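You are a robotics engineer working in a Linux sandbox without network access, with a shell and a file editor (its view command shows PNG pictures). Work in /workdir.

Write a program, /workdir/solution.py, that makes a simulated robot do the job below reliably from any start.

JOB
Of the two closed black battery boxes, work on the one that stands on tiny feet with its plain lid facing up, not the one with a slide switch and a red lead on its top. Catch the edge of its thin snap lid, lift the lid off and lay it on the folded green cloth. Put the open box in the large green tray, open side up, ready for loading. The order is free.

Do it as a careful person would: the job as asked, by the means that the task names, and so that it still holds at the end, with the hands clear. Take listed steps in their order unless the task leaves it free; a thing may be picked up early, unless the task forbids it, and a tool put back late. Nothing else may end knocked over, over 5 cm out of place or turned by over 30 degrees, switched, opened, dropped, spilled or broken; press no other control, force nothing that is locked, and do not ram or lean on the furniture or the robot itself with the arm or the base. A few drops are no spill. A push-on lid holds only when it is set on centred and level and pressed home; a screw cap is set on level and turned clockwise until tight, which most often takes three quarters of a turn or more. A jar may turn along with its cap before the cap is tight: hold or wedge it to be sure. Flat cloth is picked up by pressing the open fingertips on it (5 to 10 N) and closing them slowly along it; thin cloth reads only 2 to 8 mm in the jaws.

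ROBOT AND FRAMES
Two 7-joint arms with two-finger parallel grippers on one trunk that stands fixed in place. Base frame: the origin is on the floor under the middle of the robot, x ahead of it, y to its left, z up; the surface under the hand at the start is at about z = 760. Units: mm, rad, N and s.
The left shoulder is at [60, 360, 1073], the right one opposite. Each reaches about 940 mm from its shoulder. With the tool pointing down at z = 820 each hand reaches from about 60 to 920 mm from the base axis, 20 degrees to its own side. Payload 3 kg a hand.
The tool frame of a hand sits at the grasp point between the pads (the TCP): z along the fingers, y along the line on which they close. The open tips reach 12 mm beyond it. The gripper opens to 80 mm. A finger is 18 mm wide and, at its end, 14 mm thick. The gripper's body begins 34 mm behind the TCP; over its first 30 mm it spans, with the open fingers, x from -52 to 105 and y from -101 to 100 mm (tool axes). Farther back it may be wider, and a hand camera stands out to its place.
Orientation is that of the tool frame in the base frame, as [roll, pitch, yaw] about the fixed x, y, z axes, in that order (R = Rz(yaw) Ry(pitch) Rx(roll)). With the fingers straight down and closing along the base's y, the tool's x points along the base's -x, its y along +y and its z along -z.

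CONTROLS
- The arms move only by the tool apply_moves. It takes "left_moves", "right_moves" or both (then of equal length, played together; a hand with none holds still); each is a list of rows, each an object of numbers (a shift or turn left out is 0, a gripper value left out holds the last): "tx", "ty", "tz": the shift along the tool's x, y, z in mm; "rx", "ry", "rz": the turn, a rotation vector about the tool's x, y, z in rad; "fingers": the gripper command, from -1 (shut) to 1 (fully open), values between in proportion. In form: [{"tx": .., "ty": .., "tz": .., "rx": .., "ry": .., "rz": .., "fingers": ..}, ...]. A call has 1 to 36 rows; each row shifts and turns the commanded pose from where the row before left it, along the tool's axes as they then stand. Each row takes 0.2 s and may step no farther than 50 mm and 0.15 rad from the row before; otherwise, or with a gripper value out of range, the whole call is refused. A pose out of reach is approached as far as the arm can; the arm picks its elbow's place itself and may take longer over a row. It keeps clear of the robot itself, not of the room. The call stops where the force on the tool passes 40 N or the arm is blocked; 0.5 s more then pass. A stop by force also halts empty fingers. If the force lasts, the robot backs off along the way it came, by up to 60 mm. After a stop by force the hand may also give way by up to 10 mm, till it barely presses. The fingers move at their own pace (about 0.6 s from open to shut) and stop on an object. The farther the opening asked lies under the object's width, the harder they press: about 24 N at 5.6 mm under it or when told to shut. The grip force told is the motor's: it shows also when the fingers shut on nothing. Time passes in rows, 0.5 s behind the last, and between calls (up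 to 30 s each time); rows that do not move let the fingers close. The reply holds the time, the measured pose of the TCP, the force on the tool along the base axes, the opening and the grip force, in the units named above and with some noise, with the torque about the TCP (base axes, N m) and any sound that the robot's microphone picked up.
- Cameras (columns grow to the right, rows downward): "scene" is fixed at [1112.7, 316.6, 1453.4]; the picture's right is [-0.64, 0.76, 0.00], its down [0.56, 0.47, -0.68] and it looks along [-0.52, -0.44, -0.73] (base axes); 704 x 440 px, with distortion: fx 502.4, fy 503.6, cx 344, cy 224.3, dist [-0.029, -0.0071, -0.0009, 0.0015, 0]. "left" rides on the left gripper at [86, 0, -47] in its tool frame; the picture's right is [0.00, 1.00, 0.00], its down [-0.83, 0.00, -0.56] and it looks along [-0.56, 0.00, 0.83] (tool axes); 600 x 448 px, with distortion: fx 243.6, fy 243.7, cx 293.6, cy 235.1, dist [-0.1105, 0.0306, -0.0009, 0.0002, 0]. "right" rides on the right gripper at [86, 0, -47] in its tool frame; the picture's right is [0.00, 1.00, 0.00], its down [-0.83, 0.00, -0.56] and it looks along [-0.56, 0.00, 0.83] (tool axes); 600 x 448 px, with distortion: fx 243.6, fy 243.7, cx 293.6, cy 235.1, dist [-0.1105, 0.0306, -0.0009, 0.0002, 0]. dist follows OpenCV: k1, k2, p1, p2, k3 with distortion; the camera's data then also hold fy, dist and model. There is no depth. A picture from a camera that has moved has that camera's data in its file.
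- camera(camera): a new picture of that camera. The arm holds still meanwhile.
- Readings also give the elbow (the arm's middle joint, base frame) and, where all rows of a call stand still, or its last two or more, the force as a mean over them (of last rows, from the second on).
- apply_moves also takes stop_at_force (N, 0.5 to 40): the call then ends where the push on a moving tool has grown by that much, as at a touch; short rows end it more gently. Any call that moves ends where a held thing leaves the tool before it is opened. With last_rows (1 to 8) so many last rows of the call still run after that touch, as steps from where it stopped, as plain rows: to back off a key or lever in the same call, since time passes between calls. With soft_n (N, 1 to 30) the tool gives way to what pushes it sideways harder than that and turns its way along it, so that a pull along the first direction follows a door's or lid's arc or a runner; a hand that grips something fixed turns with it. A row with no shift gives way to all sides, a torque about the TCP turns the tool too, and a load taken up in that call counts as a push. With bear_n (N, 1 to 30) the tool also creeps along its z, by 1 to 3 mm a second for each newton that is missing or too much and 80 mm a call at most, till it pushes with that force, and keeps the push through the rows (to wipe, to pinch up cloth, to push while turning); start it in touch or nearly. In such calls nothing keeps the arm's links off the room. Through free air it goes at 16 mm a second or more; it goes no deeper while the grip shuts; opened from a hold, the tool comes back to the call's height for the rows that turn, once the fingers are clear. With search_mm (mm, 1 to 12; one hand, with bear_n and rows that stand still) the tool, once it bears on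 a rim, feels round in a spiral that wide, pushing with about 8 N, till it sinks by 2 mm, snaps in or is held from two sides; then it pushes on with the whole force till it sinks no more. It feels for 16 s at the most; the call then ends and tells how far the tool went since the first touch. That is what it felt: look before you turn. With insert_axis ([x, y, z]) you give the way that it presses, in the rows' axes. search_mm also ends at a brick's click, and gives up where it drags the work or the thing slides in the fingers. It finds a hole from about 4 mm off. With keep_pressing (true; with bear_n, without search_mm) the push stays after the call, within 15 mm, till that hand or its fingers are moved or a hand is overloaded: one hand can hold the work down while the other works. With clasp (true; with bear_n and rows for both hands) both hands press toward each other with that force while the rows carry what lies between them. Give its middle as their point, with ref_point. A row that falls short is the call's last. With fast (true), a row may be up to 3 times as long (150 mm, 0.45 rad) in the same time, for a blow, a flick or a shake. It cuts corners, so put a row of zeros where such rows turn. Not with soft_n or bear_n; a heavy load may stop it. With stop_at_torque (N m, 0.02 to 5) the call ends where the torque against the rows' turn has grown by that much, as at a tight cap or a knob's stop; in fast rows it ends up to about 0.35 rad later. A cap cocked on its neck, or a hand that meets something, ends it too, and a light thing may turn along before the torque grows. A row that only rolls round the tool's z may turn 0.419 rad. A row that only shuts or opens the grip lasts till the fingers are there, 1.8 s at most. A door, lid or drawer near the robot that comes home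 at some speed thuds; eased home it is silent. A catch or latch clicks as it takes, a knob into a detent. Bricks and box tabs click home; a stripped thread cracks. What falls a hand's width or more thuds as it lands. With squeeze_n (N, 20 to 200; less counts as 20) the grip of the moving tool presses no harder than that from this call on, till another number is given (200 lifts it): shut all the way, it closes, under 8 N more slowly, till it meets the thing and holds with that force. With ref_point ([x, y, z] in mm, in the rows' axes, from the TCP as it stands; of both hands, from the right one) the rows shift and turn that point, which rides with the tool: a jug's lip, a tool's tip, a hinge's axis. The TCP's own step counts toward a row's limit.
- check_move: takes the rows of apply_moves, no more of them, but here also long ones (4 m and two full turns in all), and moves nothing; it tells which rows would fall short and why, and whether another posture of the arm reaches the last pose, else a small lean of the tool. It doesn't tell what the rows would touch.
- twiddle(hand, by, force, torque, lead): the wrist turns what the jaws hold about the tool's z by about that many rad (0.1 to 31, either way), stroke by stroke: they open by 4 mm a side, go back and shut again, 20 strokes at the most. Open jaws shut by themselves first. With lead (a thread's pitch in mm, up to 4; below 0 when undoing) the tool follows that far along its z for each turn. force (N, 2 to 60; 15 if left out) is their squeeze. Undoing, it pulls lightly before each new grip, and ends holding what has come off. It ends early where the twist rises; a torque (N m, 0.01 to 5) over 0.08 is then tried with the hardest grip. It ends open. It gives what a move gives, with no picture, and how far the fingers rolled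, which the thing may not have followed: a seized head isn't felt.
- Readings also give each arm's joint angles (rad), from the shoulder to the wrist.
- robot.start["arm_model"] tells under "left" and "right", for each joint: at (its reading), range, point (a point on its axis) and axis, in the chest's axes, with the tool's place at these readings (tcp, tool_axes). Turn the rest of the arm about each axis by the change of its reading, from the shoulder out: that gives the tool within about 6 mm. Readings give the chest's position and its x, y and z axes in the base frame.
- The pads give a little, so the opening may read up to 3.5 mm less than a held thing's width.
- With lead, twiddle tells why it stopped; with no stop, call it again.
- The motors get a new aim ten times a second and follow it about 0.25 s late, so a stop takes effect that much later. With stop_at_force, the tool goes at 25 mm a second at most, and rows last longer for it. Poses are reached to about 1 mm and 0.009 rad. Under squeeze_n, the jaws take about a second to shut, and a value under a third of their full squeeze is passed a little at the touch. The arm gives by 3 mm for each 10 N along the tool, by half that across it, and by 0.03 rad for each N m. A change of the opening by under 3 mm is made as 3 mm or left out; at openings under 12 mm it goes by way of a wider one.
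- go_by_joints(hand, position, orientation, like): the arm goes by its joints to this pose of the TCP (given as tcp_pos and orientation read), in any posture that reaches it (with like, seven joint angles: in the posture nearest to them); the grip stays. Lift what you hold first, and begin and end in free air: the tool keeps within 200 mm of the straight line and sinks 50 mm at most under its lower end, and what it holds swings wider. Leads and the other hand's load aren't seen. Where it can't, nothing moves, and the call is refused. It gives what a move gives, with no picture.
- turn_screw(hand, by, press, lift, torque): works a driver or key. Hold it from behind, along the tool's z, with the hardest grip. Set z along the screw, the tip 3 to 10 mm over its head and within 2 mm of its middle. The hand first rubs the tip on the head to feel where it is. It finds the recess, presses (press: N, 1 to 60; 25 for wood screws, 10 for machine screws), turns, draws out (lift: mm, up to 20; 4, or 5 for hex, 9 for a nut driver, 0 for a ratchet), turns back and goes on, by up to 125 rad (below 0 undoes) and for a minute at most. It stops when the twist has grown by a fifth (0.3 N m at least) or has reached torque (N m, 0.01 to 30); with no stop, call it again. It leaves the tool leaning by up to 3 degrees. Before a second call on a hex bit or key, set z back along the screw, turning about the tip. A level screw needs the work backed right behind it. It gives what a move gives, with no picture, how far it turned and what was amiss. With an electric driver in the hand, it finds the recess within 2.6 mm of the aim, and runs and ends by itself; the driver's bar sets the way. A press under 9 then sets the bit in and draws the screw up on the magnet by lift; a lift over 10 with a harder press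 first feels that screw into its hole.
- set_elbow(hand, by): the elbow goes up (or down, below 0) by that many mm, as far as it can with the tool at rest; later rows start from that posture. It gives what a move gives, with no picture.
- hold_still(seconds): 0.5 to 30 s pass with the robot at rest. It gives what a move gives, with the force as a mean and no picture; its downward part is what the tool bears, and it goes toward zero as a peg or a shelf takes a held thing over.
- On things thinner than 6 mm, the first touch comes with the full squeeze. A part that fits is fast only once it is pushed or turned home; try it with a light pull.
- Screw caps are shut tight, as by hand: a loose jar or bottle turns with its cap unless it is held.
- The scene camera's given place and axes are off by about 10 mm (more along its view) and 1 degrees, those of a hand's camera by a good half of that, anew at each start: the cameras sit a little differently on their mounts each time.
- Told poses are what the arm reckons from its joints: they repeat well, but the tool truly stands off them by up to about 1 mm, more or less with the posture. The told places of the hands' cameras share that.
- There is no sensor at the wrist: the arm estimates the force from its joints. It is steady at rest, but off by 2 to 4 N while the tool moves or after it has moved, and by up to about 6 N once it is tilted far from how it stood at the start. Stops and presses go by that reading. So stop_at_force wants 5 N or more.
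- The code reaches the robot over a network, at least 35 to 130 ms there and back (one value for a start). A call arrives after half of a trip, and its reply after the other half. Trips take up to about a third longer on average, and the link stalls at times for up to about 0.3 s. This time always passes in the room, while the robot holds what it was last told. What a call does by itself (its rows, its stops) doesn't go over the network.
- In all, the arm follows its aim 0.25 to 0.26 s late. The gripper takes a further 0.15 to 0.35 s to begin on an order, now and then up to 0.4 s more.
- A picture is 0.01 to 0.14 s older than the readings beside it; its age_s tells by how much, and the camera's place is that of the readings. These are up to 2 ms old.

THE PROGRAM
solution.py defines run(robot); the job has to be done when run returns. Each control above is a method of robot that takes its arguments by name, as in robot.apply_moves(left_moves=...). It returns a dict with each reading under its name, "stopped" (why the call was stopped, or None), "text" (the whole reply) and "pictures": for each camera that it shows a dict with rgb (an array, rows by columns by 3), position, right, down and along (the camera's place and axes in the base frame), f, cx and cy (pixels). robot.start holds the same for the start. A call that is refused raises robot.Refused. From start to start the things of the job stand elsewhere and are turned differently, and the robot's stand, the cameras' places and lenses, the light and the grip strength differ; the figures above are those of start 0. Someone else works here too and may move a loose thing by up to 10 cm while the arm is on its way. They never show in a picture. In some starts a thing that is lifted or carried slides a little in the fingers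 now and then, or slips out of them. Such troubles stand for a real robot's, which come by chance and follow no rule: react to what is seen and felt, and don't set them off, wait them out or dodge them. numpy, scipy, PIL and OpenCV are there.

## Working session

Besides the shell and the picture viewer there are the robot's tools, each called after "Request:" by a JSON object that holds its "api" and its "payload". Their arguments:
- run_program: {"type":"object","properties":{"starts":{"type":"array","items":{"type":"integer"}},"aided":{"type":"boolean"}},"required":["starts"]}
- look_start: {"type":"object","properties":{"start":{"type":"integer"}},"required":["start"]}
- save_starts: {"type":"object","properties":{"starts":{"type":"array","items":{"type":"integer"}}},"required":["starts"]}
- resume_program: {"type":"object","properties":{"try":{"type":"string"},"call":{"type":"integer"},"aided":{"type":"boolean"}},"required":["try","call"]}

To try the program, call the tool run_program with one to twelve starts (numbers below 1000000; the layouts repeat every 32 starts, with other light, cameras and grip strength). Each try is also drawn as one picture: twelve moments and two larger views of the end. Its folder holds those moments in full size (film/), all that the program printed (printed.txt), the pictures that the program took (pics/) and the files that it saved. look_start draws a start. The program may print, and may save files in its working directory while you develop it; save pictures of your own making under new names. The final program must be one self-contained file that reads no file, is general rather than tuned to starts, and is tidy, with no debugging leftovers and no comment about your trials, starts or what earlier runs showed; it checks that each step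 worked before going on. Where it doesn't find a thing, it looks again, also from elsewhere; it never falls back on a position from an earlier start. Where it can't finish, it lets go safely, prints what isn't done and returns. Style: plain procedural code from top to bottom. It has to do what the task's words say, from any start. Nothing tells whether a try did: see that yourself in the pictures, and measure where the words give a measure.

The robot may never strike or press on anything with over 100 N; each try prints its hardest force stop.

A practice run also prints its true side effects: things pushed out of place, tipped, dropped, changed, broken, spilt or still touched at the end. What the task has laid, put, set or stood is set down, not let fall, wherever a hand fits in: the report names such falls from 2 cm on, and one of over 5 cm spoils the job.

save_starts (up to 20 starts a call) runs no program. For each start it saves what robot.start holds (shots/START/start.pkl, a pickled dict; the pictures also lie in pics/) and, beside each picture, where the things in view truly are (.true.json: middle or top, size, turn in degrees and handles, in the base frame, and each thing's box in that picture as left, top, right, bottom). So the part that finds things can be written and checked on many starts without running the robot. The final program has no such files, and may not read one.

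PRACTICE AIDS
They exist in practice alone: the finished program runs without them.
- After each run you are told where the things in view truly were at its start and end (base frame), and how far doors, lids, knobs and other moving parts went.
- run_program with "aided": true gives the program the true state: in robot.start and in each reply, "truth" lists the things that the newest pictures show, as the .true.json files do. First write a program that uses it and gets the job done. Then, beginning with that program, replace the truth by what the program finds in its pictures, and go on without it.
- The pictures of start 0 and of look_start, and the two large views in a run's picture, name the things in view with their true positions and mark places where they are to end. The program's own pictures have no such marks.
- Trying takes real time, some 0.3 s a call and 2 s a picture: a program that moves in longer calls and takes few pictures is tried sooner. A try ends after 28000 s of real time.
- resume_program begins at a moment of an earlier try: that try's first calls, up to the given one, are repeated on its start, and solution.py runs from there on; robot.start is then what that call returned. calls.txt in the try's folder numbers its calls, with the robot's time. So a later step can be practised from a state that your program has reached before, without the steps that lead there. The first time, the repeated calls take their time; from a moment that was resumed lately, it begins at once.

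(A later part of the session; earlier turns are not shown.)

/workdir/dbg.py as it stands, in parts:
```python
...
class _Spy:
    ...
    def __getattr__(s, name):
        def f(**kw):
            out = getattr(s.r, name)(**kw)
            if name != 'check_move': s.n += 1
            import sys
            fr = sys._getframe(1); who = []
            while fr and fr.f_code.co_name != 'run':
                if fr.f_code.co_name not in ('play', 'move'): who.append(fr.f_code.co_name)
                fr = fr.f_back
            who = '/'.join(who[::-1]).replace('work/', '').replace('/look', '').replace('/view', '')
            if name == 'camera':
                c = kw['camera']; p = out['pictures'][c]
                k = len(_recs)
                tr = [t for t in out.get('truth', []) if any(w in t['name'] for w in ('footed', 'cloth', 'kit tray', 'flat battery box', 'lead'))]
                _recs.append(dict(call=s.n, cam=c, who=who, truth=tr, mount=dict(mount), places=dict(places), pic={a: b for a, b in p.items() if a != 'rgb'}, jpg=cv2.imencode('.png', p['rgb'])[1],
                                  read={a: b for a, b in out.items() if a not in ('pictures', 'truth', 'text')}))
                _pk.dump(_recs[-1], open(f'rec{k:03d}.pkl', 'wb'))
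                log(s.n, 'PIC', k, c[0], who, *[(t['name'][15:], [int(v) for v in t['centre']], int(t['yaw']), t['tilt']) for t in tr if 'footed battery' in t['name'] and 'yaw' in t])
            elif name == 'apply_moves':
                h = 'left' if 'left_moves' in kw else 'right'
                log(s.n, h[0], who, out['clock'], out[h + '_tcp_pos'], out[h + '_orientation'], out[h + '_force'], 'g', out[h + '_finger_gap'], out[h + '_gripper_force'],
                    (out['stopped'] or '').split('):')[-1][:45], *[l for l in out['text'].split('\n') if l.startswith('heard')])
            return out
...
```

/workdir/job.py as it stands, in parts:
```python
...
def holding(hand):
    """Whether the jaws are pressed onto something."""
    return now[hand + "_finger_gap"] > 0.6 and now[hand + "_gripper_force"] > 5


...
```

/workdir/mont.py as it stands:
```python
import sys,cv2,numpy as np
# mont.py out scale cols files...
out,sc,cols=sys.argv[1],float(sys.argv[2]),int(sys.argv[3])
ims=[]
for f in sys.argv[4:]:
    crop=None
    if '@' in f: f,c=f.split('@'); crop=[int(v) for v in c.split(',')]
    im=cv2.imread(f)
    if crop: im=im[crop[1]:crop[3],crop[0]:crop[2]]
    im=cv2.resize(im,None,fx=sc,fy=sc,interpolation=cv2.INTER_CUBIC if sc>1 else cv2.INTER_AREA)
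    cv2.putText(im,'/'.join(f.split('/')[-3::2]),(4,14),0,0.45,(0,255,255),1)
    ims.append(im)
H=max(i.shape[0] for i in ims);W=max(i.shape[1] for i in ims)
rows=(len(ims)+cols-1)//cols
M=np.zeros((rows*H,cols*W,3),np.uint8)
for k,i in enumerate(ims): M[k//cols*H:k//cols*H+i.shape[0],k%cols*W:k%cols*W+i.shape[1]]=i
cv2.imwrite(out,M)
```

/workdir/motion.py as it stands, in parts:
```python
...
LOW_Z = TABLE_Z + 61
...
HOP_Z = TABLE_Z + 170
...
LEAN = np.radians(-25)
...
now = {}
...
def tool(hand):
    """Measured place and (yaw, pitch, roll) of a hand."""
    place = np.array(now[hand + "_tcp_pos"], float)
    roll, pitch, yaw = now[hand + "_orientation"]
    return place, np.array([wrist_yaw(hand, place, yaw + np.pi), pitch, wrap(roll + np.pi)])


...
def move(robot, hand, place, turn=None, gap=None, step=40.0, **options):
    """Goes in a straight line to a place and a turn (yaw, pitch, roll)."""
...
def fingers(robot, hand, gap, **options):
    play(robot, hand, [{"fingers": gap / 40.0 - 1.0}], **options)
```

View /workdir/runs/073_start171/film.png

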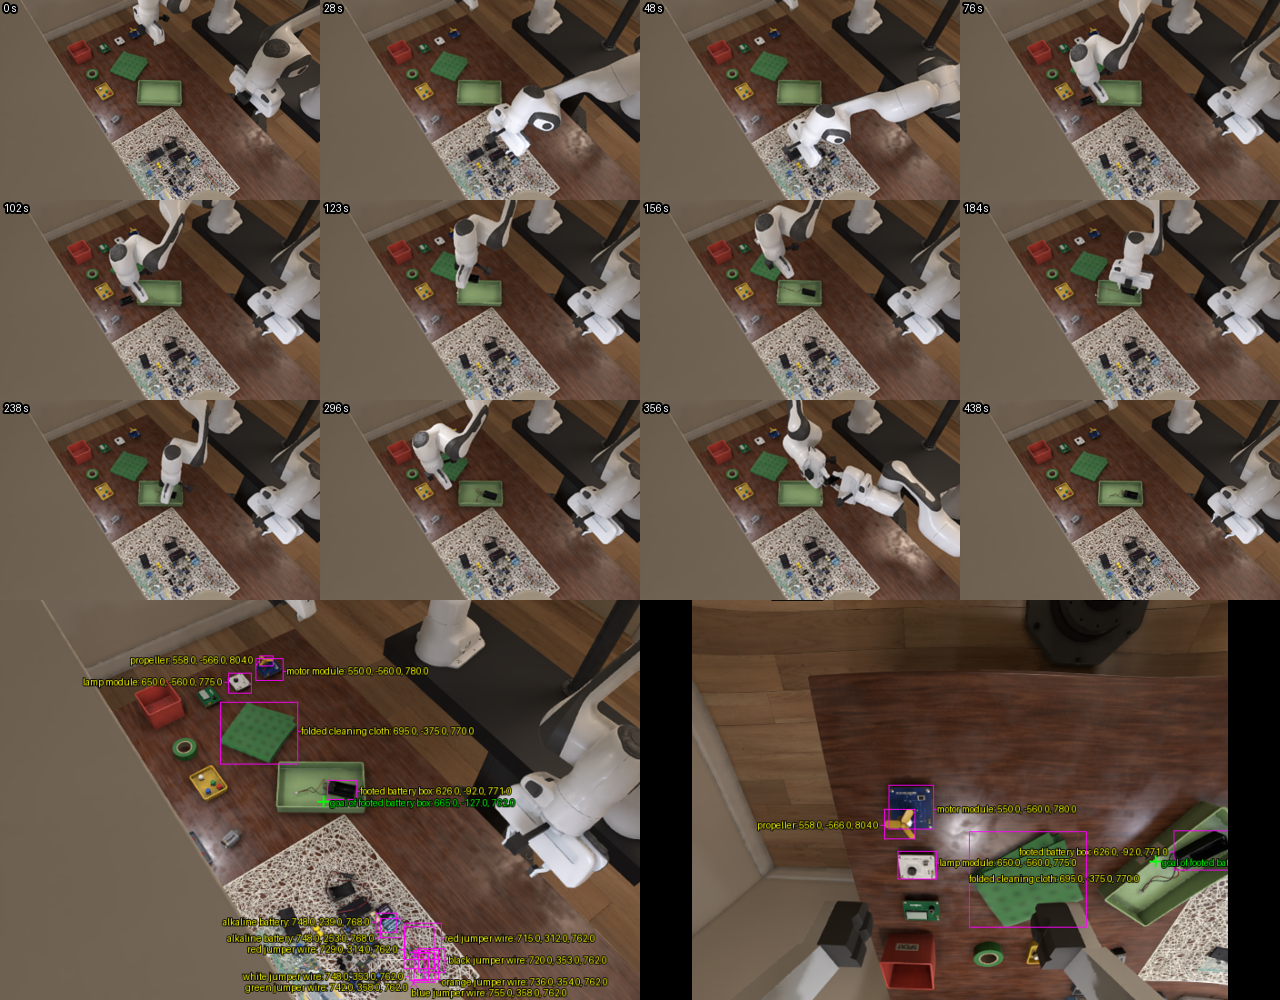

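```bash
cd /workdir; ls runs/073_start171/pics | grep png | sed 's/.png//; s/_left/L/; s/_right/R/' | tr '\n' ' '; echo; cat runs/073_start171/calls.txt | sed 's/apply_moves/m/; s/camera/CAM/; s/ s / /' | tr '\n' ';'; cat res.py; cat lg.sh; cat build.sh; cat dbg.py
```

```text
000L 000R 000_scene 002R 005R 007R 010R 014L 016L 019L 021L 024L 026L 029L 034L 036L 038L 043L 045L 048L 050L 052L 056R 058R 061R 063R 066R 068R 070R 073R 075R 077R 080R 082R 084R 087R 089R 091R 094R 099R 101R 103R 105R 115R 118R 120R 122R 124R 127R 129R 131R 133R 136R 138R 140R 142R 145R 147R 149R 151R 154R 165R 168R 170R 172R 174R 176R 179R 181R 183R 185R 187R 189R 192R 194R 196R 198R 200R 216R 219R 234R 241R 243R 245R 248R 250R 252R 254R 256R 258R 260R 262R 264R 267R 269R 271R 273R 275R 279R 281R 284R 302L 313R 315R 317R 319R 321R 323R 325R 327R 329R 331R 334R 336R 338R 340R 342R 344R 
1 2.4 m;2 2.5 CAM;3 5.9 m;4 6.0 CAM;5 9.4 m;6 9.5 CAM;7 13.3 m;8 13.4 CAM;9 18.1 m;10 20.5 m;11 20.6 CAM;12 24.0 m;13 24.1 CAM;14 27.5 m;15 27.6 CAM;16 29.2 m;17 29.3 CAM;18 35.7 m;19 35.8 CAM;20 37.4 m;21 37.5 CAM;22 42.5 m;23 42.6 CAM;24 44.0 m;25 46.2 m;26 47.9 m;27 48.0 CAM;28 50.0 m;29 50.0 CAM;30 52.3 m;31 52.4 CAM;32 54.5 m;33 55.6 m;34 57.2 m;35 57.3 CAM;36 58.9 m;37 59.0 CAM;38 60.9 m;39 61.0 CAM;40 63.2 m;41 63.3 CAM;42 64.9 m;43 65.0 CAM;44 71.2 m;45 74.5 m;46 74.6 CAM;47 76.2 m;48 76.3 CAM;49 79.0 m;50 79.1 CAM;51 81.1 m;52 81.2 CAM;53 82.8 m;54 82.9 CAM;55 85.6 m;56 85.7 CAM;57 87.4 m;58 87.5 CAM;59 89.1 m;60 89.2 CAM;61 91.9 m;62 91.9 CAM;63 93.9 m;64 94.0 CAM;65 96.6 m;66 96.7 CAM;67 98.6 m;68 98.7 CAM;69 100.6 m;70 100.7 CAM;71 102.3 m;72 102.4 CAM;73 105.0 m;74 105.1 CAM;75 106.7 m;76 106.8 CAM;77 109.6 m;78 109.7 CAM;79 111.5 m;80 115.2 m;81 116.8 m;82 116.9 CAM;83 117.7 m;84 117.8 CAM;85 120.6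 m;86 120.7 CAM;87 123.0 m;88 123.1 CAM;89 125.5 m;90 127.9 m;91 129.5 m;92 131.9 m;93 132.9 m;94 134.7 m;95 137.3 m;96 137.4 CAM;97 139.0 m;98 139.1 CAM;99 141.7 m;100 141.8 CAM;101 144.0 m;102 144.1 CAM;103 145.7 m;104 145.8 CAM;105 147.7 m;106 147.8 CAM;107 149.2 m;108 149.2 CAM;109 151.2 m;110 151.3 CAM;111 153.9 m;112 154.0 CAM;113 155.7 m;114 155.8 CAM;115 157.8 m;116 157.9 CAM;117 159.5 m;118 159.6 CAM;119 163.0 m;120 163.1 CAM;121 164.7 m;122 164.8 CAM;123 166.9 m;124 167.0 CAM;125 168.6 m;126 168.7 CAM;127 171.7 m;128 171.8 CAM;129 174.0 m;130 174.1 CAM;131 178.1 m;132 180.9 m;133 182.6 m;134 184.2 m;135 186.4 m;136 188.4 m;137 189.6 m;138 191.2 m;139 193.8 m;140 193.9 CAM;141 195.5 m;142 195.6 CAM;143 199.6 m;144 199.7 CAM;145 201.7 m;146 201.8 CAM;147 203.4 m;148 203.5 CAM;149 205.6 m;150 205.7 CAM;151 207.0 m;152 207.1 CAM;153 209.1 m;154 209.2 CAM;155 211.8 m;156 211.9 CAM;157 213.7 m;158 213.8 CAM;159 215.6 m;160 215.6 CAM;161 217.2 m;162 217.3 CAM;163 222.6 m;164 222.7 CAM;165 224.3 m;166 224.4 CAM;167 226.5 m;168 226.6 CAM;169 228.2 m;170 228.2 CAM;171 231.3 m;172 231.4 CAM;173 233.6 m;174 237.9 m;175 240.1 m;176 241.3 m;177 242.4 m;178 244.0 m;179 245.2 m;180 246.4 m;181 247.6 m;182 248.8 m;183 250.0 m;184 251.2 m;185 252.3 m;186 252.4 CAM;187 255.3 m;188 258.2 m;189 258.3 CAM;190 263.6 m;191 264.7 m;192 265.9 m;193 267.1 m;194 268.3 m;195 269.5 m;196 270.7 m;197 271.9 m;198 273.0 m;199 274.2 m;200 275.4 m;201 276.6 m;202 278.3 m;203 278.4 CAM;204 280.5 m;205 283.5 m;206 284.5 m;207 285.6 m;208 288.2 m;209 288.3 CAM;210 289.9 m;211 290.0 CAM;212 293.7 m;213 293.8 CAM;214 296.1 m;215 296.2 CAM;216 297.8 m;217 297.9 CAM;218 299.8 m;219 299.9 CAM;220 301.2 m;221 301.3 CAM;222 303.3 m;223 303.4 CAM;224 305.9 m;225 306.0 CAM;226 307.8 m;227 307.9 CAM;228 309.6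 m;229 309.7 CAM;230 311.3 m;231 311.4 CAM;232 316.2 m;233 316.3 CAM;234 317.9 m;235 318.0 CAM;236 319.9 m;237 320.0 CAM;238 321.6 m;239 321.6 CAM;240 324.9 m;241 325.0 CAM;242 326.7 m;243 328.9 m;244 330.6 m;245 330.7 CAM;246 332.7 m;247 332.8 CAM;248 335.0 m;249 335.1 CAM;250 336.3 m;251 338.7 m;252 342.1 m;253 344.3 m;254 348.4 m;255 349.8 m;256 356.0 m;257 357.7 m;258 358.8 m;259 362.0 m;260 365.4 m;261 368.0 m;262 372.0 m;263 373.8 m;264 376.4 m;265 376.5 CAM;266 378.9 m;267 381.3 m;268 382.9 m;269 384.9 m;270 386.2 m;271 387.4 m;272 389.1 m;273 393.0 m;274 396.2 m;275 396.3 CAM;276 397.9 m;277 398.0 CAM;278 401.9 m;279 401.9 CAM;280 404.2 m;281 404.3 CAM;282 405.9 m;283 406.0 CAM;284 408.0 m;285 408.1 CAM;286 409.5 m;287 409.6 CAM;288 411.5 m;289 411.6 CAM;290 414.2 m;291 414.3 CAM;292 416.1 m;293 416.2 CAM;294 418.2 m;295 418.3 CAM;296 419.9 m;297 420.0 CAM;298 424.3 m;299 424.4 CAM;300 426.0 m;301 426.1 CAM;302 428.3 m;303 428.4 CAM;304 430.0 m;305 430.1 CAM;306 431.8 m;307 433.0 m;308 434.2 m;309 437.6 m;# res.py RUN CALL [xfile]: build solution.py that resumes work() with the state recorded before CALL
import sys,recs,pickle,base64,subprocess
d,c=sys.argv[1],int(sys.argv[2])
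R=recs.load('runs/'+d)
r=[r for r in R if r['call']<=c][-1]
s=base64.b64encode(pickle.dumps((r['mount'],r['places'],{h:__import__('head').colour_cast([q['pic'] for q in R if q['cam']==h and 'survey' in q['who']]) for h in ('left','right')}))).decode()
UNS=not __import__("os").environ.get("SNAP")
x=f'''
def prepare(robot):
    import pickle,base64
    m,p,c=pickle.loads(base64.b64decode("{s}"))
    mount.update(m); cast.update(c); places.update(p); now.update(unsnapped={UNS})
    play(robot,'right',[{{}}])
'''+''.join(open(f).read() for f in sys.argv[3:])
open('/tmp/xr.py','w').write(x); subprocess.run(['bash','mkx.sh','/tmp/xr.py'])
#!/bin/bash
# ./lg.sh RUNDIR FROMCALL NLINES : compact log
sed -n "/^$2 /,\$p" runs/$1/log.txt | grep -vE '^[0-9]+ [lr] \S*(travel|settle) ' | sed -E 's/the force on the tool changed by as much as/TOUCH/; s/, /,/g; s/seek_(box|lid)\/sightings\///; s/^([0-9]+ [lr] \S+) [0-9.]+ /\1 /; s/ +/ /g; s/PIC [0-9]+ //; s/\(.box lid.,/(lid/; s/\(.box.,/(box/' | awk '!/ inspect /||(n++%2==0)' | cut -c1-150 | head -${3:-60}
cat motion.py geom.py vision.py job.py dbg.py > solution.py; python3 -c "import ast;ast.parse(open('solution.py').read())"


import pickle as _pk
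_run = run
np.set_printoptions(precision=1, suppress=True, linewidth=300)
_recs = []
def log(*a):
    open('log.txt', 'a').write(' '.join(str(x) for x in a) + '\n')
class _Spy:
    def __init__(s, r):
        s.r = r; s.start = r.start; s.Refused = r.Refused; s.n = 0
    def __getattr__(s, name):
        def f(**kw):
            out = getattr(s.r, name)(**kw)
            if name != 'check_move': s.n += 1
            import sys
            fr = sys._getframe(1); who = []
            while fr and fr.f_code.co_name != 'run':
                if fr.f_code.co_name not in ('play', 'move'): who.append(fr.f_code.co_name)
                fr = fr.f_back
            who = '/'.join(who[::-1]).replace('work/', '').replace('/look', '').replace('/view', '')
            if name == 'camera':
                c = kw['camera']; p = out['pictures'][c]
                k = len(_recs)
                tr = [t for t in out.get('truth', []) if any(w in t['name'] for w in ('footed', 'cloth', 'kit tray', 'flat battery box', 'lead'))]
                _recs.append(dict(call=s.n, cam=c, who=who, truth=tr, mount=dict(mount), places=dict(places), pic={a: b for a, b in p.items() if a != 'rgb'}, jpg=cv2.imencode('.png', p['rgb'])[1],
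                                  read={a: b for a, b in out.items() if a not in ('pictures', 'truth', 'text')}))
                _pk.dump(_recs[-1], open(f'rec{k:03d}.pkl', 'wb'))
                log(s.n, 'PIC', k, c[0], who, *[(t['name'][15:], [int(v) for v in t['centre']], int(t['yaw']), t['tilt']) for t in tr if 'footed battery' in t['name'] and 'yaw' in t])
            elif name == 'apply_moves':
                h = 'left' if 'left_moves' in kw else 'right'
                log(s.n, h[0], who, out['clock'], out[h + '_tcp_pos'], out[h + '_orientation'], out[h + '_force'], 'g', out[h + '_finger_gap'], out[h + '_gripper_force'],
                    (out['stopped'] or '').split('):')[-1][:45], *[l for l in out['text'].split('\n') if l.startswith('heard')])
            return out
        return f
def run(robot):
    import builtins
    globals()['print'] = lambda *a: (builtins.print(*a), log('PRINT', *a))
    _run(_Spy(robot))
```

```bash
cd /workdir; A=runs/073_start171/pics
python3 mont.py mx.png 0.62 4 $A/034_left.png $A/036_left.png $A/038_left.png $A/043_left.png $A/045_left.png $A/048_left.png $A/050_left.png $A/052_left.png $A/056_right.png $A/061_right.png $A/094_right.png $A/099_right.png $A/105_right.png $A/115_right.png $A/165_right.png $A/313_right.png; ls runs/073_start171/film
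```

```text
00_0s.png
01_28s.png
02_48s.png
03_76s.png
04_102s.png
05_123s.png
06_156s.png
07_184s.png
08_238s.png
09_296s.png
10_356s.png
11_438s.png
```

View /workdir/mx.png

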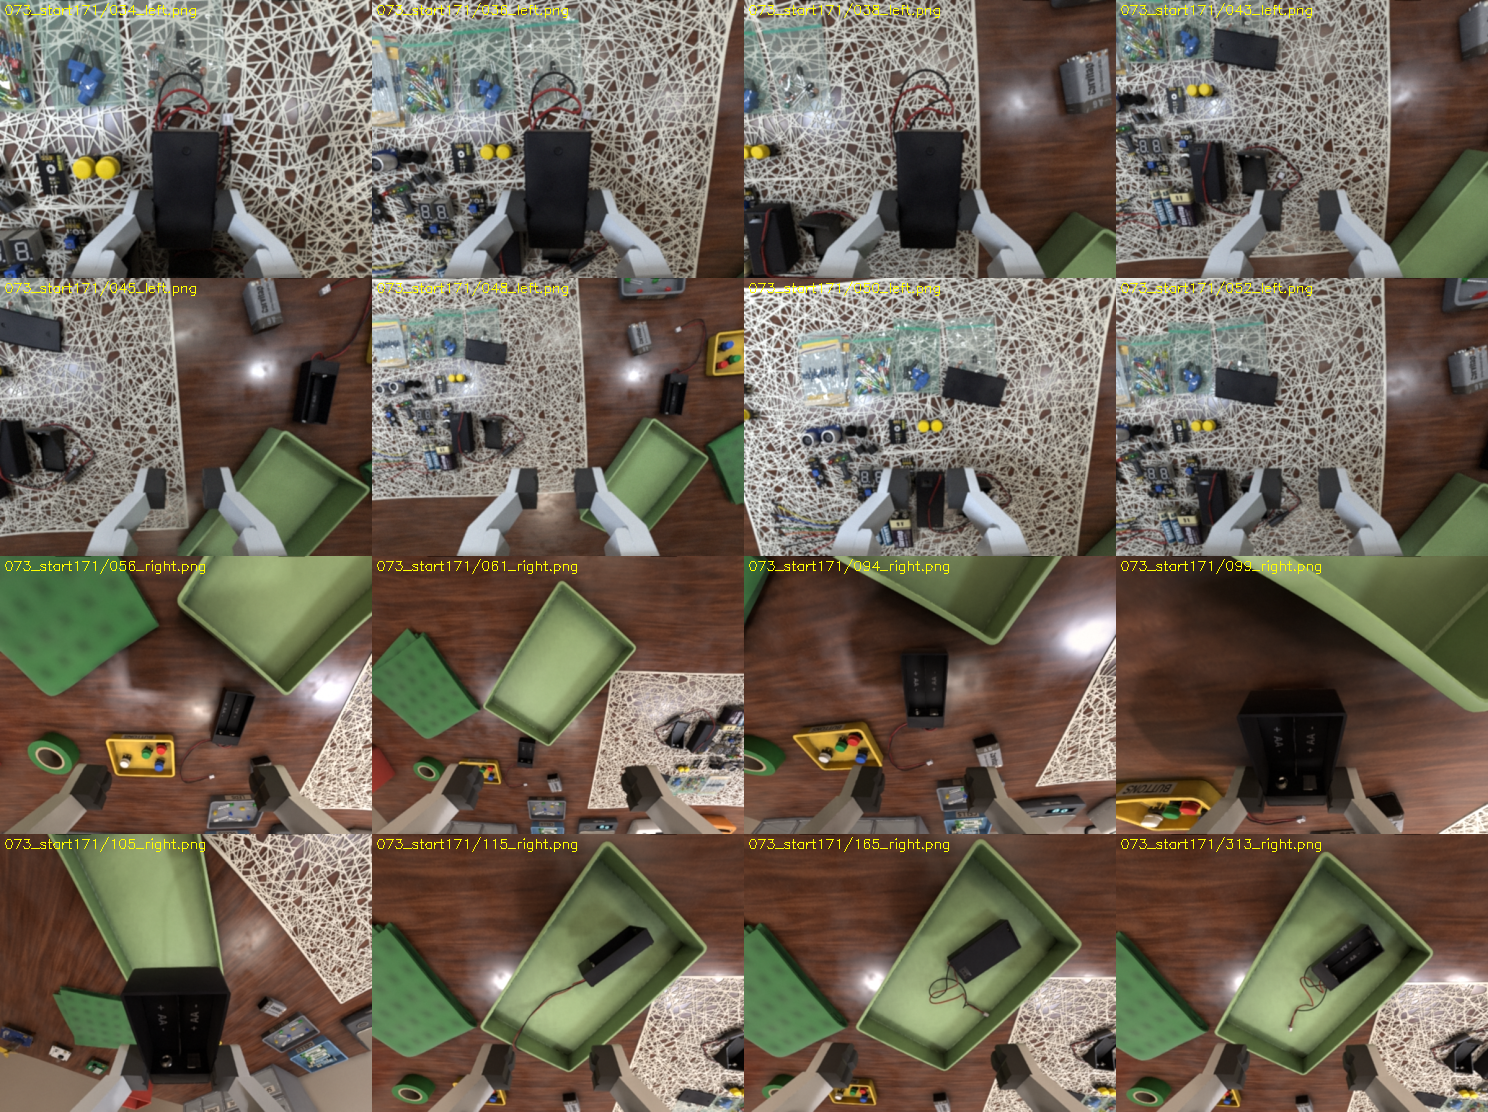

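```bash
cd /workdir; cat > solution.py <<'E'
def run(robot):
    print(robot.start["text"])
    r = robot.camera(camera="left")
    r = robot.camera(camera="scene")
    for t in r.get("truth", []):
        if "footed" in t["name"]:
            print(t)
E
cat mkx.sh; cat final.sh; cat x15.py; wc -l motion.py geom.py vision.py job.py
```

```text
cat motion.py geom.py vision.py job.py $1 dbg.py > solution.py
cat motion.py geom.py vision.py job.py | grep -v "^ *log(" > solution.py; python3 -c "import ast;ast.parse(open('solution.py').read())"; awk 'length>120{print length": "$0}' solution.py; wc -l solution.py


_lift, _lay, _state = lift_lid, lay_lid, {}


def toss(robot):
    rng = _state['rng']
    _state['tossed'] = True
    face, box = seek_box(robot)
    for _ in range(2):
        if not holding('right'):
            grip_box(robot, 'right', box)
    (x, y, _), turn = tool('right')
    t = places['tray']
    if rng.random() < 0.65:
        spot = t['at'] + (rng.uniform(-60, 20) * heading(t['yaw']) * np.sign(heading(t['yaw'])[:2] @ (t['at'] - [x, y])) + rng.uniform(-25, 25) * heading(t['yaw'] + np.pi / 2))[:2]
    else:
        spot = np.array([x, y]) + 130 * heading(turn[0] + rng.choice([-1, 1]) * np.pi / 2)[:2]
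    z = TABLE_Z + 115
    move(robot, 'right', [x, y, z], turn, step=15)
    roll = rng.choice([-1, 1]) * rng.uniform(0.7, 1.0)
    move(robot, 'right', [*spot, z], (turn[0], 0, roll), step=15)
    fingers(robot, 'right', 80)
    move(robot, 'right', [*spot, z + 50], (turn[0], 0, 0), step=15)
    log('RES tossed', [(t['name'][15:], t['centre'], t['yaw'], t['tilt']) for t in now['truth'] if 'footed battery' in t['name'] and 'yaw' in t])


def lift_lid(robot, pose):
    if 'rng' not in _state:
        _state['rng'] = np.random.default_rng(int(abs(sum(robot.start['left_tcp_pos'])) * 10) + int(pose[0] * 100))
        if _state['rng'].random() < 0.5:
            toss(robot)
            return False
    return _lift(robot, pose)


def lay_lid(robot, hand):
    _lay(robot, hand)
    if 'tossed' not in _state and 'rng' in _state and within('cloth', places['lid'], 0):
        toss(robot)
  138 motion.py
   91 geom.py
  150 vision.py
  679 job.py
 1058 total
```

Request:
{"api": "resume_program", "payload": {"try": "073_start171", "call": 32, "aided": true}}

```text
start 171: the program ran to its end; ended at 55 s after 2 calls; force stops 0; side effects: box a tipped; box a was dropped, not set down; box a/cap was dropped, not set down; picture: runs/074_start171/film.png
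truly, at the start (base frame, mm): footed battery box middle [864.0, 123.0, 770.0], turned -94.0 degrees; folded cleaning cloth middle [695.0, -375.0, 770.0], turned -60.0 degrees; kit tray top [667.0, -133.0, 762.0], turned -36.0 degrees; kit tray middle [667.0, -133.0, 774.0], turned -36.0 degrees; propeller middle [558.0, -566.0, 804.0], turned to 0.0 degrees (shut 0.0, open 360.0); motor module middle [550.0, -560.0, 780.0], turned -90.0 degrees; lamp module middle [650.0, -560.0, 775.0], turned -90.0 degrees; red button cap middle [873.0, -273.0, 773.0], slid to -0.0 (shut 0.0, open 0.0); green button cap middle [881.0, -293.0, 773.0], slid to -0.0 (shut 0.0, open 0.0); red jumper wire middle [715.0, 312.0, 762.0]; voltmeter module middle [750.0, -560.0, 771.0], turned -90.0 degrees; push button middle [881.0, -293.0, 765.0], turned -40.0 degrees; purple nine volt battery middle [747.0, 216.0, 769.0], turned -89.0 degrees; alkaline battery middle [748.0, 239.0, 768.0], turned 3.0 degrees; alkaline battery middle [748.0, 253.0, 768.0], turned 3.0 degrees; red jumper wire middle [729.0, 314.0, 762.0]
truly, at the end (base frame, mm): footed battery box middle [804.0, -55.0, 779.0], turned 114.0 degrees; folded cleaning cloth middle [695.0, -375.0, 770.0], turned -60.0 degrees; kit tray top [667.0, -133.0, 762.0], turned -36.0 degrees; black battery lead middle [877.0, -33.0, 773.0]; red battery lead middle [875.0, -37.0, 772.0]; footed box plug middle [878.0, -42.0, 766.0], turned 149.0 degrees; black holder lead middle [794.0, 94.0, 764.0]; red holder lead middle [795.0, 95.0, 764.0]; flat box plug middle [779.0, 94.0, 763.0], turned -121.0 degrees; nine volt holder middle [784.0, 125.0, 771.0], turned -99.0 degrees; footed battery box lid middle [918.0, 120.0,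 766.0], turned -15.0 degrees; barrel plug middle [750.0, 103.0, 766.0], turned 121.0 degrees; propeller middle [558.0, -566.0, 804.0], turned to 0.0 degrees (shut 0.0, open 360.0); yellow button cap middle [881.0, 164.0, 773.0], slid to -0.0 (shut 0.0, open 0.0); sensor bag middle [953.0, 120.0, 764.0], turned -88.0 degrees; push button middle [881.0, 164.0, 764.0], turned -5.0 degrees
truly, parts that move: propeller turns from 0 (shut) to 360 (open) degrees: 0 at the start, 0 to 0 on the way, 0 at the end; red button cap slides from 0 (shut) to 0 (open) mm: -0 at the start, -0 to -0 on the way, -0 at the end; green button cap slides from 0 (shut) to 0 (open) mm: -0 at the start, -0 to -0 on the way, -0 at the end; blue button cap slides from 0 (shut) to 0 (open) mm: -0 at the start, -0 to -0 on the way, -0 at the end; yellow button cap slides from 0 (shut) to 0 (open) mm: -0 at the start, -0 to -0 on the way, -0 at the end
clock: 54.5
left_tcp_pos: [847.5, 13.4, 930.7]
left_orientation: [-3.136, -0.436, -0.065]
left_force: [-0.1, -0.1, 2.0]
left_mean force: [-0.25, -0.33, 1.78]
left_torque: [0.12, 0.2, 0.03]
left_finger_gap: 12.2
left_gripper_force: 0.0
left_joint angles: [0.204, 1.086, 0.45, 0.922, -0.714, 0.85, -2.47]
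left_elbow: [360.1, 260.9, 1154.0]
right_tcp_pos: [499.0, -498.9, 1000.5]
right_orientation: [-3.14, -0.181, 3.142]
right_force: [0.6, -1.2, 1.0]
right_mean force: [0.68, -1.3, 1.03]
right_torque: [0.09, -0.08, -0.06]
right_finger_gap: 80.0
right_gripper_force: 0.2
right_joint angles: [-0.222, -0.077, -0.066, 2.321, -0.065, 1.072, -0.251]
right_elbow: [115.0, -378.1, 1393.8]
left joints allow a turn about the tool's z of: [1.222, -4.887]
chest position: [-0.0, -0.0, 1072.9]
chest axes: [[1.0, 0.0, 0.0], [0.0, 1.0, 0.0], [0.0, 0.0, 1.0]]
heard: pop
stopped in row 7 (left hand): the held thing left the tool; the commanded pose is now the measured one
{'name': 'footed battery box', 'centre': [803.0, -49.0, 787.0], 'size': [33.0, 68.0, 17.0], 'yaw': 84.0, 'tilt': 107, 'foot_top_z': [763.0, 811.0]}
{'name': 'footed box plug', 'centre': [879.0, -43.0, 768.0], 'size': [6.0, 4.0, 7.0], 'yaw': 161.0, 'tilt': 101, 'foot_top_z': [764.0, 772.0]}
{'name': 'footed battery box lid', 'centre': [918.0, 120.0, 766.0], 'size': [33.0, 68.0, 2.0], 'yaw': -15.0, 'tilt': 9, 'foot_top_z': [761.0, 771.0], 'handles': [[918.0, 120.0, 766.0]]}
```

```bash
cd /workdir; cat > pops.py <<'E'
import glob,re,collections,sys
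n=0;pop=collections.Counter();lost=[]
for f in sorted(glob.glob('runs/0[2-7]*/log.txt')):
    r=int(f[5:8])
    if r<38: continue
    L=open(f).read().splitlines()
    seq=[l for l in L if re.match(r'\d+ l move_box',l)]
    if not seq: continue
    # first carry only
    first=[];prev=None
    for l in seq:
        c=int(l.split()[0])
        if prev and c-prev>4: break
        first.append(l);prev=c
    if int(first[0].split()[0])>40 or int(first[0].split()[0])<15: continue
    n+=1
    k=collections.Counter(); s=''
    for l in first:
        who=l.split()[2].replace('move_box/','').replace('move_box','mb'); k[who]+=1
        ev=('POP ' if 'pop' in l.split('heard')[-1] and 'heard' in l else '')+('SNAP ' if 'heard' in l and 'snap' in l.split('heard')[-1] else '')+('LOST ' if 'held thing left' in l else '')
        if ev: s+=f' {who}#{k[who]}:{ev}'
    print(f[5:-8],s)
print(n)
E
python3 pops.py | cut -c1-170
```

```text
038_start36 
038_start37 
038_start38  fingers#1:POP 
038_start39  stand_in_tray/carry#1:POP  stand_in_tray#3:SNAP 
038_start40 
038_start41  fingers#1:POP  set_down/let_go/fingers#1:SNAP 
038_start42  stand_in_tray/carry#1:POP  set_down/let_go/fingers#1:SNAP 
038_start43  stand_in_tray/carry#1:POP  set_down/let_go/fingers#1:SNAP 
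038_start44  stand_in_tray/carry#1:POP  set_down/let_go/fingers#1:SNAP 
038_start46  mb#4:LOST 
046_start31  turn_over#2:POP 
048_start100 
048_start101 
048_start102 
048_start103  mb#4:POP 
048_start104  stand_in_tray/carry#1:POP  set_down/let_go/fingers#1:SNAP 
048_start105  mb#4:POP  set_down/let_go/fingers#1:SNAP 
048_start96  mb#3:LOST 
048_start97 
048_start98  fingers#1:POP  mb#4:LOST 
048_start99 
053_start103 
053_start106  grip_box/fingers#1:POP  set_down/let_go/fingers#1:SNAP 
053_start107 
053_start108  hoist#1:LOST 
053_start109  stand_in_tray/carry#1:POP  set_down/let_go/fingers#1:SNAP 
053_start110 
053_start111  stand_in_tray/carry#1:POP  set_down/let_go/fingers#1:SNAP 
053_start112  hoist#1:LOST 
053_start96 
053_start98 
057_start113 
057_start114  stand_in_tray/carry#1:POP  set_down/let_go/fingers#1:SNAP 
057_start115  hoist#1:LOST 
057_start116 
057_start117  stand_in_tray/carry#1:POP 
057_start118 
057_start119 
057_start120 
057_start121  stand_in_tray/carry#1:POP  set_down/let_go/fingers#1:SNAP 
057_start122  stand_in_tray/carry#1:POP  set_down/let_go/fingers#1:SNAP 
057_start123  stand_in_tray/carry#1:POP  set_down/let_go/fingers#1:SNAP 
057_start124  stand_in_tray/carry#1:POP  set_down/let_go/fingers#1:SNAP 
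058_start108 
058_start11  stand_in_tray/carry#1:POP  set_down/let_go/fingers#1:SNAP 
058_start112  stand_in_tray/carry#1:POP  set_down/let_go/fingers#1:SNAP 
058_start12  stand_in_tray/carry#1:POP  set_down/let_go/fingers#1:SNAP 
058_start124  hoist#2:POP  set_down/let_go/fingers#1:SNAP 
058_start13  grip_box/fingers#1:POP 
058_start16 
058_start20  hoist#2:POP  set_down/let_go/fingers#1:SNAP 
058_start31  stand_in_tray/carry#1:POP 
058_start43  grip_box/fingers#1:POP  hoist#1:SNAP LOST 
058_start45  stand_in_tray/carry#1:POP 
058_start60  grip_box/fingers#1:POP 
067_start0 
067_start1  hoist#1:LOST 
068_start0 
068_start1  stand_in_tray/carry#1:POP 
068_start10  grip_box/fingers#1:POP  set_down/let_go/fingers#1:SNAP 
068_start14  stand_in_tray/carry#1:POP  set_down/let_go/fingers#1:SNAP 
068_start2  stand_in_tray/carry#1:POP  set_down/let_go/fingers#1:SNAP 
068_start3 
068_start4 
068_start5  stand_in_tray/carry#1:POP  set_down/let_go/fingers#1:SNAP 
068_start6 
068_start7  stand_in_tray/carry#1:POP  set_down/let_go/fingers#1:SNAP 
068_start8 
068_start9 
069_start10  stand_in_tray/carry#1:POP  set_down/let_go/fingers#1:SNAP 
069_start14  stand_in_tray/carry#1:POP  set_down/let_go/fingers#1:SNAP 
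069_start15  stand_in_tray/carry#1:POP  set_down/let_go/fingers#1:SNAP 
069_start17  hoist#1:POP  set_down/let_go/fingers#1:SNAP 
069_start18 
069_start19  stand_in_tray/carry#1:POP  set_down/let_go/fingers#1:SNAP 
069_start21 
069_start22  grip_box/fingers#1:POP 
069_start23 
069_start24 
069_start4  stand_in_tray/carry#1:POP  set_down/let_go/fingers#1:SNAP 
069_start7  stand_in_tray/carry#1:POP  set_down/let_go/fingers#1:SNAP 
81
```

```bash
cd /workdir; cat > xl.py <<'E'


def run(robot):
    now.update(robot.start, unsnapped=False, regrips=0)
    print([l for l in robot.start["text"].splitlines() if l.startswith(("clock", "left_tcp", "left_finger", "left_gripper"))])
    (x, y, z), turn = tool("left")
    for goal in (HOP_Z, z, HOP_Z, z, HOP_Z):
        move(robot, "left", [x, y, goal], (turn[0], LEAN), step=25)
        print(now["clock"], now["left_tcp_pos"], now["left_finger_gap"], now["left_gripper_force"], now["stopped"], [l for l in now["text"].splitlines() if l.startswith("heard")])
        if not holding("left"):
            break
    r = robot.camera(camera="left")
    print([(t["name"], t["centre"], t["tilt"]) for t in r.get("truth", []) if "footed battery" in t["name"] and "tilt" in t])
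E
cat motion.py geom.py vision.py job.py xl.py | grep -v "^ *log(" > solution.py
```

```text
(no output)
```

Request:
{"api": "resume_program", "payload": {"try": "073_start171", "call": 31, "aided": true}}

```text
start 171: the program ran to its end; ended at 55 s after 2 calls; force stops 0; side effects: box a was dropped, not set down; footed battery box was let fall 10 cm into its place; picture: runs/075_start171/film.png
truly, at the start (base frame, mm): footed battery box middle [864.0, 123.0, 770.0], turned -94.0 degrees; folded cleaning cloth middle [695.0, -375.0, 770.0], turned -60.0 degrees; kit tray top [667.0, -133.0, 762.0], turned -36.0 degrees; kit tray middle [667.0, -133.0, 774.0], turned -36.0 degrees; propeller middle [558.0, -566.0, 804.0], turned to 0.0 degrees (shut 0.0, open 360.0); motor module middle [550.0, -560.0, 780.0], turned -90.0 degrees; lamp module middle [650.0, -560.0, 775.0], turned -90.0 degrees; red button cap middle [873.0, -273.0, 773.0], slid to -0.0 (shut 0.0, open 0.0); green button cap middle [881.0, -293.0, 773.0], slid to -0.0 (shut 0.0, open 0.0); red jumper wire middle [715.0, 312.0, 762.0]; voltmeter module middle [750.0, -560.0, 771.0], turned -90.0 degrees; push button middle [881.0, -293.0, 765.0], turned -40.0 degrees; purple nine volt battery middle [747.0, 216.0, 769.0], turned -89.0 degrees; alkaline battery middle [748.0, 239.0, 768.0], turned 3.0 degrees; alkaline battery middle [748.0, 253.0, 768.0], turned 3.0 degrees; red jumper wire middle [729.0, 314.0, 762.0]
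truly, at the end (base frame, mm): footed battery box middle [775.0, -7.0, 770.0], turned -67.0 degrees; folded cleaning cloth middle [695.0, -375.0, 770.0], turned -60.0 degrees; kit tray top [667.0, -133.0, 762.0], turned -36.0 degrees; red battery lead middle [820.0, 10.0, 768.0]; black battery lead middle [822.0, 5.0, 767.0]; footed box plug middle [851.0, 17.0, 763.0], turned -31.0 degrees; footed battery box lid middle [775.0, -7.0, 780.0], turned -67.0 degrees; black holder lead middle [794.0, 94.0, 764.0]; red holder lead middle [795.0, 95.0, 764.0]; flat box plug middle [779.0, 94.0, 763.0], turned -121.0 degrees; nine volt holder middle [784.0, 125.0, 771.0], turned -99.0 degrees; barrel plug middle [750.0, 103.0, 766.0], turned 121.0 degrees; propeller middle [558.0, -566.0, 804.0], turned to 0.0 degrees (shut 0.0, open 360.0); yellow button cap middle [881.0, 164.0, 773.0], slid to -0.0 (shut 0.0, open 0.0); sensor bag middle [953.0, 120.0, 764.0], turned -88.0 degrees; push button middle [881.0, 164.0, 764.0], turned -5.0 degrees
truly, parts that move: propeller turns from 0 (shut) to 360 (open) degrees: 0 at the start, 0 to 0 on the way, 0 at the end; red button cap slides from 0 (shut) to 0 (open) mm: -0 at the start, -0 to -0 on the way, -0 at the end; green button cap slides from 0 (shut) to 0 (open) mm: -0 at the start, -0 to -0 on the way, -0 at the end; blue button cap slides from 0 (shut) to 0 (open) mm: -0 at the start, -0 to -0 on the way, -0 at the end; yellow button cap slides from 0 (shut) to 0 (open) mm: -0 at the start, -0 to -0 on the way, -0 at the end
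[]
54.5 [846.9, 13.1, 931.1] 16.5 0.0 stopped in row 7 (left hand): the held thing left the tool; the commanded pose is now the measured one []
[('footed battery box', [775.0, -8.0, 771.0], 5), ('footed battery box lid', [775.0, -7.0, 781.0], 5)]
```

```bash
cd /workdir; cat > xl.py <<'E'


def show(robot, cam="left"):
    r = robot.camera(camera=cam)
    print("   ", [(t["name"][7:], t["centre"], t.get("yaw"), t.get("tilt")) for t in r.get("truth", []) if "footed" in t["name"] or "battery lead" in t["name"] and t["centre"][1] < 90])


def run(robot):
    now.update(robot.start, unsnapped=False, regrips=0)
    (x, y, z), turn = tool("left")
    print(now["clock"], now["left_tcp_pos"], now["left_force"], now["left_finger_gap"], now["left_gripper_force"])
    show(robot)
    for goal in (*np.linspace(z, HOP_Z, 7)[1:], HOP_Z, HOP_Z, HOP_Z):
        move(robot, "left", [x, y, goal], (turn[0], LEAN), step=25)
        print(now["clock"], now["left_tcp_pos"], now["left_force"], now["left_finger_gap"], now["left_gripper_force"], now["stopped"], [l for l in now["text"].splitlines() if l.startswith("heard")])
        show(robot)
        if not holding("left"):
            break
E
cat motion.py geom.py vision.py job.py xl.py | grep -v "^ *log(" > solution.py
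```

```text
(no output)
```

Request:
{"api": "resume_program", "payload": {"try": "073_start171", "call": 31, "aided": true}}

```text
start 171: the program ran to its end; ended at 64 s after 19 calls; force stops 0; side effects: box a tipped; box a/cap is still touched; box a was dropped, not set down; footed battery box was let fall 13 cm into its place; picture: runs/076_start171/film.png
truly, at the start (base frame, mm): footed battery box middle [864.0, 123.0, 770.0], turned -94.0 degrees; folded cleaning cloth middle [695.0, -375.0, 770.0], turned -60.0 degrees; kit tray top [667.0, -133.0, 762.0], turned -36.0 degrees; kit tray middle [667.0, -133.0, 774.0], turned -36.0 degrees; propeller middle [558.0, -566.0, 804.0], turned to 0.0 degrees (shut 0.0, open 360.0); motor module middle [550.0, -560.0, 780.0], turned -90.0 degrees; lamp module middle [650.0, -560.0, 775.0], turned -90.0 degrees; red button cap middle [873.0, -273.0, 773.0], slid to -0.0 (shut 0.0, open 0.0); green button cap middle [881.0, -293.0, 773.0], slid to -0.0 (shut 0.0, open 0.0); red jumper wire middle [715.0, 312.0, 762.0]; voltmeter module middle [750.0, -560.0, 771.0], turned -90.0 degrees; push button middle [881.0, -293.0, 765.0], turned -40.0 degrees; purple nine volt battery middle [747.0, 216.0, 769.0], turned -89.0 degrees; alkaline battery middle [748.0, 239.0, 768.0], turned 3.0 degrees; alkaline battery middle [748.0, 253.0, 768.0], turned 3.0 degrees; red jumper wire middle [729.0, 314.0, 762.0]
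truly, at the end (base frame, mm): footed battery box middle [842.0, 77.0, 770.0], turned 54.0 degrees; folded cleaning cloth middle [695.0, -375.0, 770.0], turned -60.0 degrees; kit tray top [667.0, -133.0, 762.0], turned -36.0 degrees; footed battery box lid middle [856.0, 11.0, 903.0], turned -92.0 degrees; footed box plug middle [868.0, 39.0, 775.0], turned 56.0 degrees; black battery lead middle [863.0, 40.0, 770.0]; red battery lead middle [860.0, 42.0, 769.0]; black holder lead middle [794.0, 94.0, 764.0]; red holder lead middle [795.0, 95.0, 764.0]; nine volt holder middle [784.0, 125.0, 771.0], turned -99.0 degrees; barrel plug middle [750.0, 103.0, 766.0], turned -153.0 degrees; propeller middle [558.0, -566.0, 804.0], turned to 0.0 degrees (shut 0.0, open 360.0); yellow button cap middle [881.0, 164.0, 773.0], slid to -0.0 (shut 0.0, open 0.0); sensor bag middle [953.0, 120.0, 764.0], turned -88.0 degrees; push button middle [881.0, 164.0, 764.0], turned -5.0 degrees; worn grey nine volt battery middle [921.0, -130.0, 768.0], turned -76.0 degrees
truly, parts that move: propeller turns from 0 (shut) to 360 (open) degrees: 0 at the start, 0 to 0 on the way, 0 at the end; red button cap slides from 0 (shut) to 0 (open) mm: -0 at the start, -0 to -0 on the way, -0 at the end; green button cap slides from 0 (shut) to 0 (open) mm: -0 at the start, -0 to -0 on the way, -0 at the end; yellow button cap slides from 0 (shut) to 0 (open) mm: -0 at the start, -0 to -0 on the way, -0 at the end
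1.5] 32.5 41.3 None []
    [('battery box', [858.0, 12.0, 850.0], -94.0, 1), ('battery box lid', [857.0, 12.0, 860.0], -94.0, 1), ('tery lead', [898.0, 17.0, 815.0], None, None), ('attery lead', [899.0, 16.0, 813.0], None, None), ('box plug', [892.0, -14.0, 765.0], 177.0, 79)]
56.2 [846.6, 13.0, 875.6] [-2.5, 0.5, 0.8] 32.5 41.1 None []
    [('battery box', [858.0, 12.0, 868.0], -94.0, 1), ('battery box lid', [858.0, 12.0, 877.0], -94.0, 1), ('tery lead', [900.0, 18.0, 830.0], None, None), ('attery lead', [902.0, 18.0, 828.0], None, None), ('box plug', [894.0, -6.0, 768.0], 134.0, 62)]
57.5 [846.7, 13.2, 894.1] [-1.7, 0.2, 2.0] 32.5 40.9 None []
    [('battery box', [858.0, 12.0, 886.0], -94.0, 1), ('battery box lid', [858.0, 12.0, 896.0], -94.0, 1), ('tery lead', [901.0, 18.0, 849.0], None, None), ('attery lead', [902.0, 18.0, 846.0], None, None), ('box plug', [894.0, -5.0, 785.0], 130.0, 60)]
58.8 [846.9, 13.1, 912.1] [-1.5, 1.2, 2.3] 32.5 41.1 None []
    [('battery box', [858.0, 12.0, 904.0], -94.0, 1), ('battery box lid', [858.0, 12.0, 914.0], -94.0, 1), ('tery lead', [901.0, 18.0, 866.0], None, None), ('attery lead', [903.0, 18.0, 864.0], None, None), ('box plug', [894.0, -4.0, 801.0], 126.0, 59)]
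60.1 [846.3, 13.3, 931.0] [-0.6, 0.5, 2.0] 32.0 39.2 None ['heard: pop']
    [('battery box', [842.0, 75.0, 770.0], 54.0, 180), ('battery box lid', [856.0, 12.0, 903.0], -91.0, 52), ('attery lead', [861.0, 26.0, 771.0], None, None), ('tery lead', [860.0, 31.0, 770.0], None, None), ('box plug', [863.0, -7.0, 766.0], -91.0, 58)]
61.4 [846.3, 13.2, 930.8] [-0.4, 1.0, 2.8] 32.0 39.1 None []
    [('battery box', [842.0, 77.0, 770.0], 54.0, 180), ('battery box lid', [856.0, 12.0, 903.0], -91.0, 51), ('box plug', [868.0, 39.0, 775.0], 55.0, 82), ('attery lead', [863.0, 40.0, 770.0], None, None), ('tery lead', [860.0, 42.0, 769.0], None, None)]
62.7 [846.8, 14.2, 929.7] [-0.6, 0.6, 3.0] 32.0 39.6 None []
    [('battery box', [842.0, 77.0, 770.0], 54.0, 180), ('battery box lid', [856.0, 13.0, 902.0], -91.0, 51), ('box plug', [868.0, 39.0, 775.0], 56.0, 83), ('attery lead', [863.0, 40.0, 770.0], None, None), ('tery lead', [860.0, 42.0, 769.0], None, None)]
64.0 [847.4, 12.9, 930.6] [-1.1, 0.8, 3.4] 32.0 38.9 None []
    [('battery box', [842.0, 77.0, 770.0], 54.0, 180), ('battery box lid', [856.0, 11.0, 903.0], -92.0, 52), ('box plug', [868.0, 39.0, 775.0], 56.0, 83), ('attery lead', [863.0, 40.0, 770.0], None, None), ('tery lead', [860.0, 42.0, 769.0], None, None)]
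```

```bash
cd /workdir; cat > xl.py <<'E'

DEEPER, AHEAD = 4.0, 0.0

def show(robot, cam="left"):
    r = robot.camera(camera=cam)
    p = np.array(r["left_tcp_pos"])
    print(r["clock"], p, r["left_finger_gap"], now["stopped"], [l for l in now["text"].splitlines() if l.startswith("heard")], [(t["name"][15:], (t["centre"] - p).round().tolist(), t.get("yaw"), t.get("tilt")) for t in r.get("truth", []) if "footed battery" in t["name"]])


def run(robot):
    now.update(robot.start, unsnapped=False, regrips=0)
    (x, y, z), turn = tool("left")
    turn = (turn[0], LEAN)
    x += AHEAD
    move(robot, "left", [x, y, z - 30 - DEEPER], turn, step=6, stop_at_force=8)
    fingers(robot, "left", 0, squeeze_n=200)
    show(robot)
    for goal, step in (([x, y, LOW_Z], 10), ([x - 7, y - 110, LOW_Z], 20), ([x - 7, y - 110, HOP_Z], 25), ([x - 100, y - 250, HOP_Z], 25)):
        move(robot, "left", goal, turn, step=step)
        show(robot)
        if not holding("left"):
            break
E
cat motion.py geom.py vision.py job.py xl.py | grep -v "^ *log(" > solution.py
```

```text
(no output)
```

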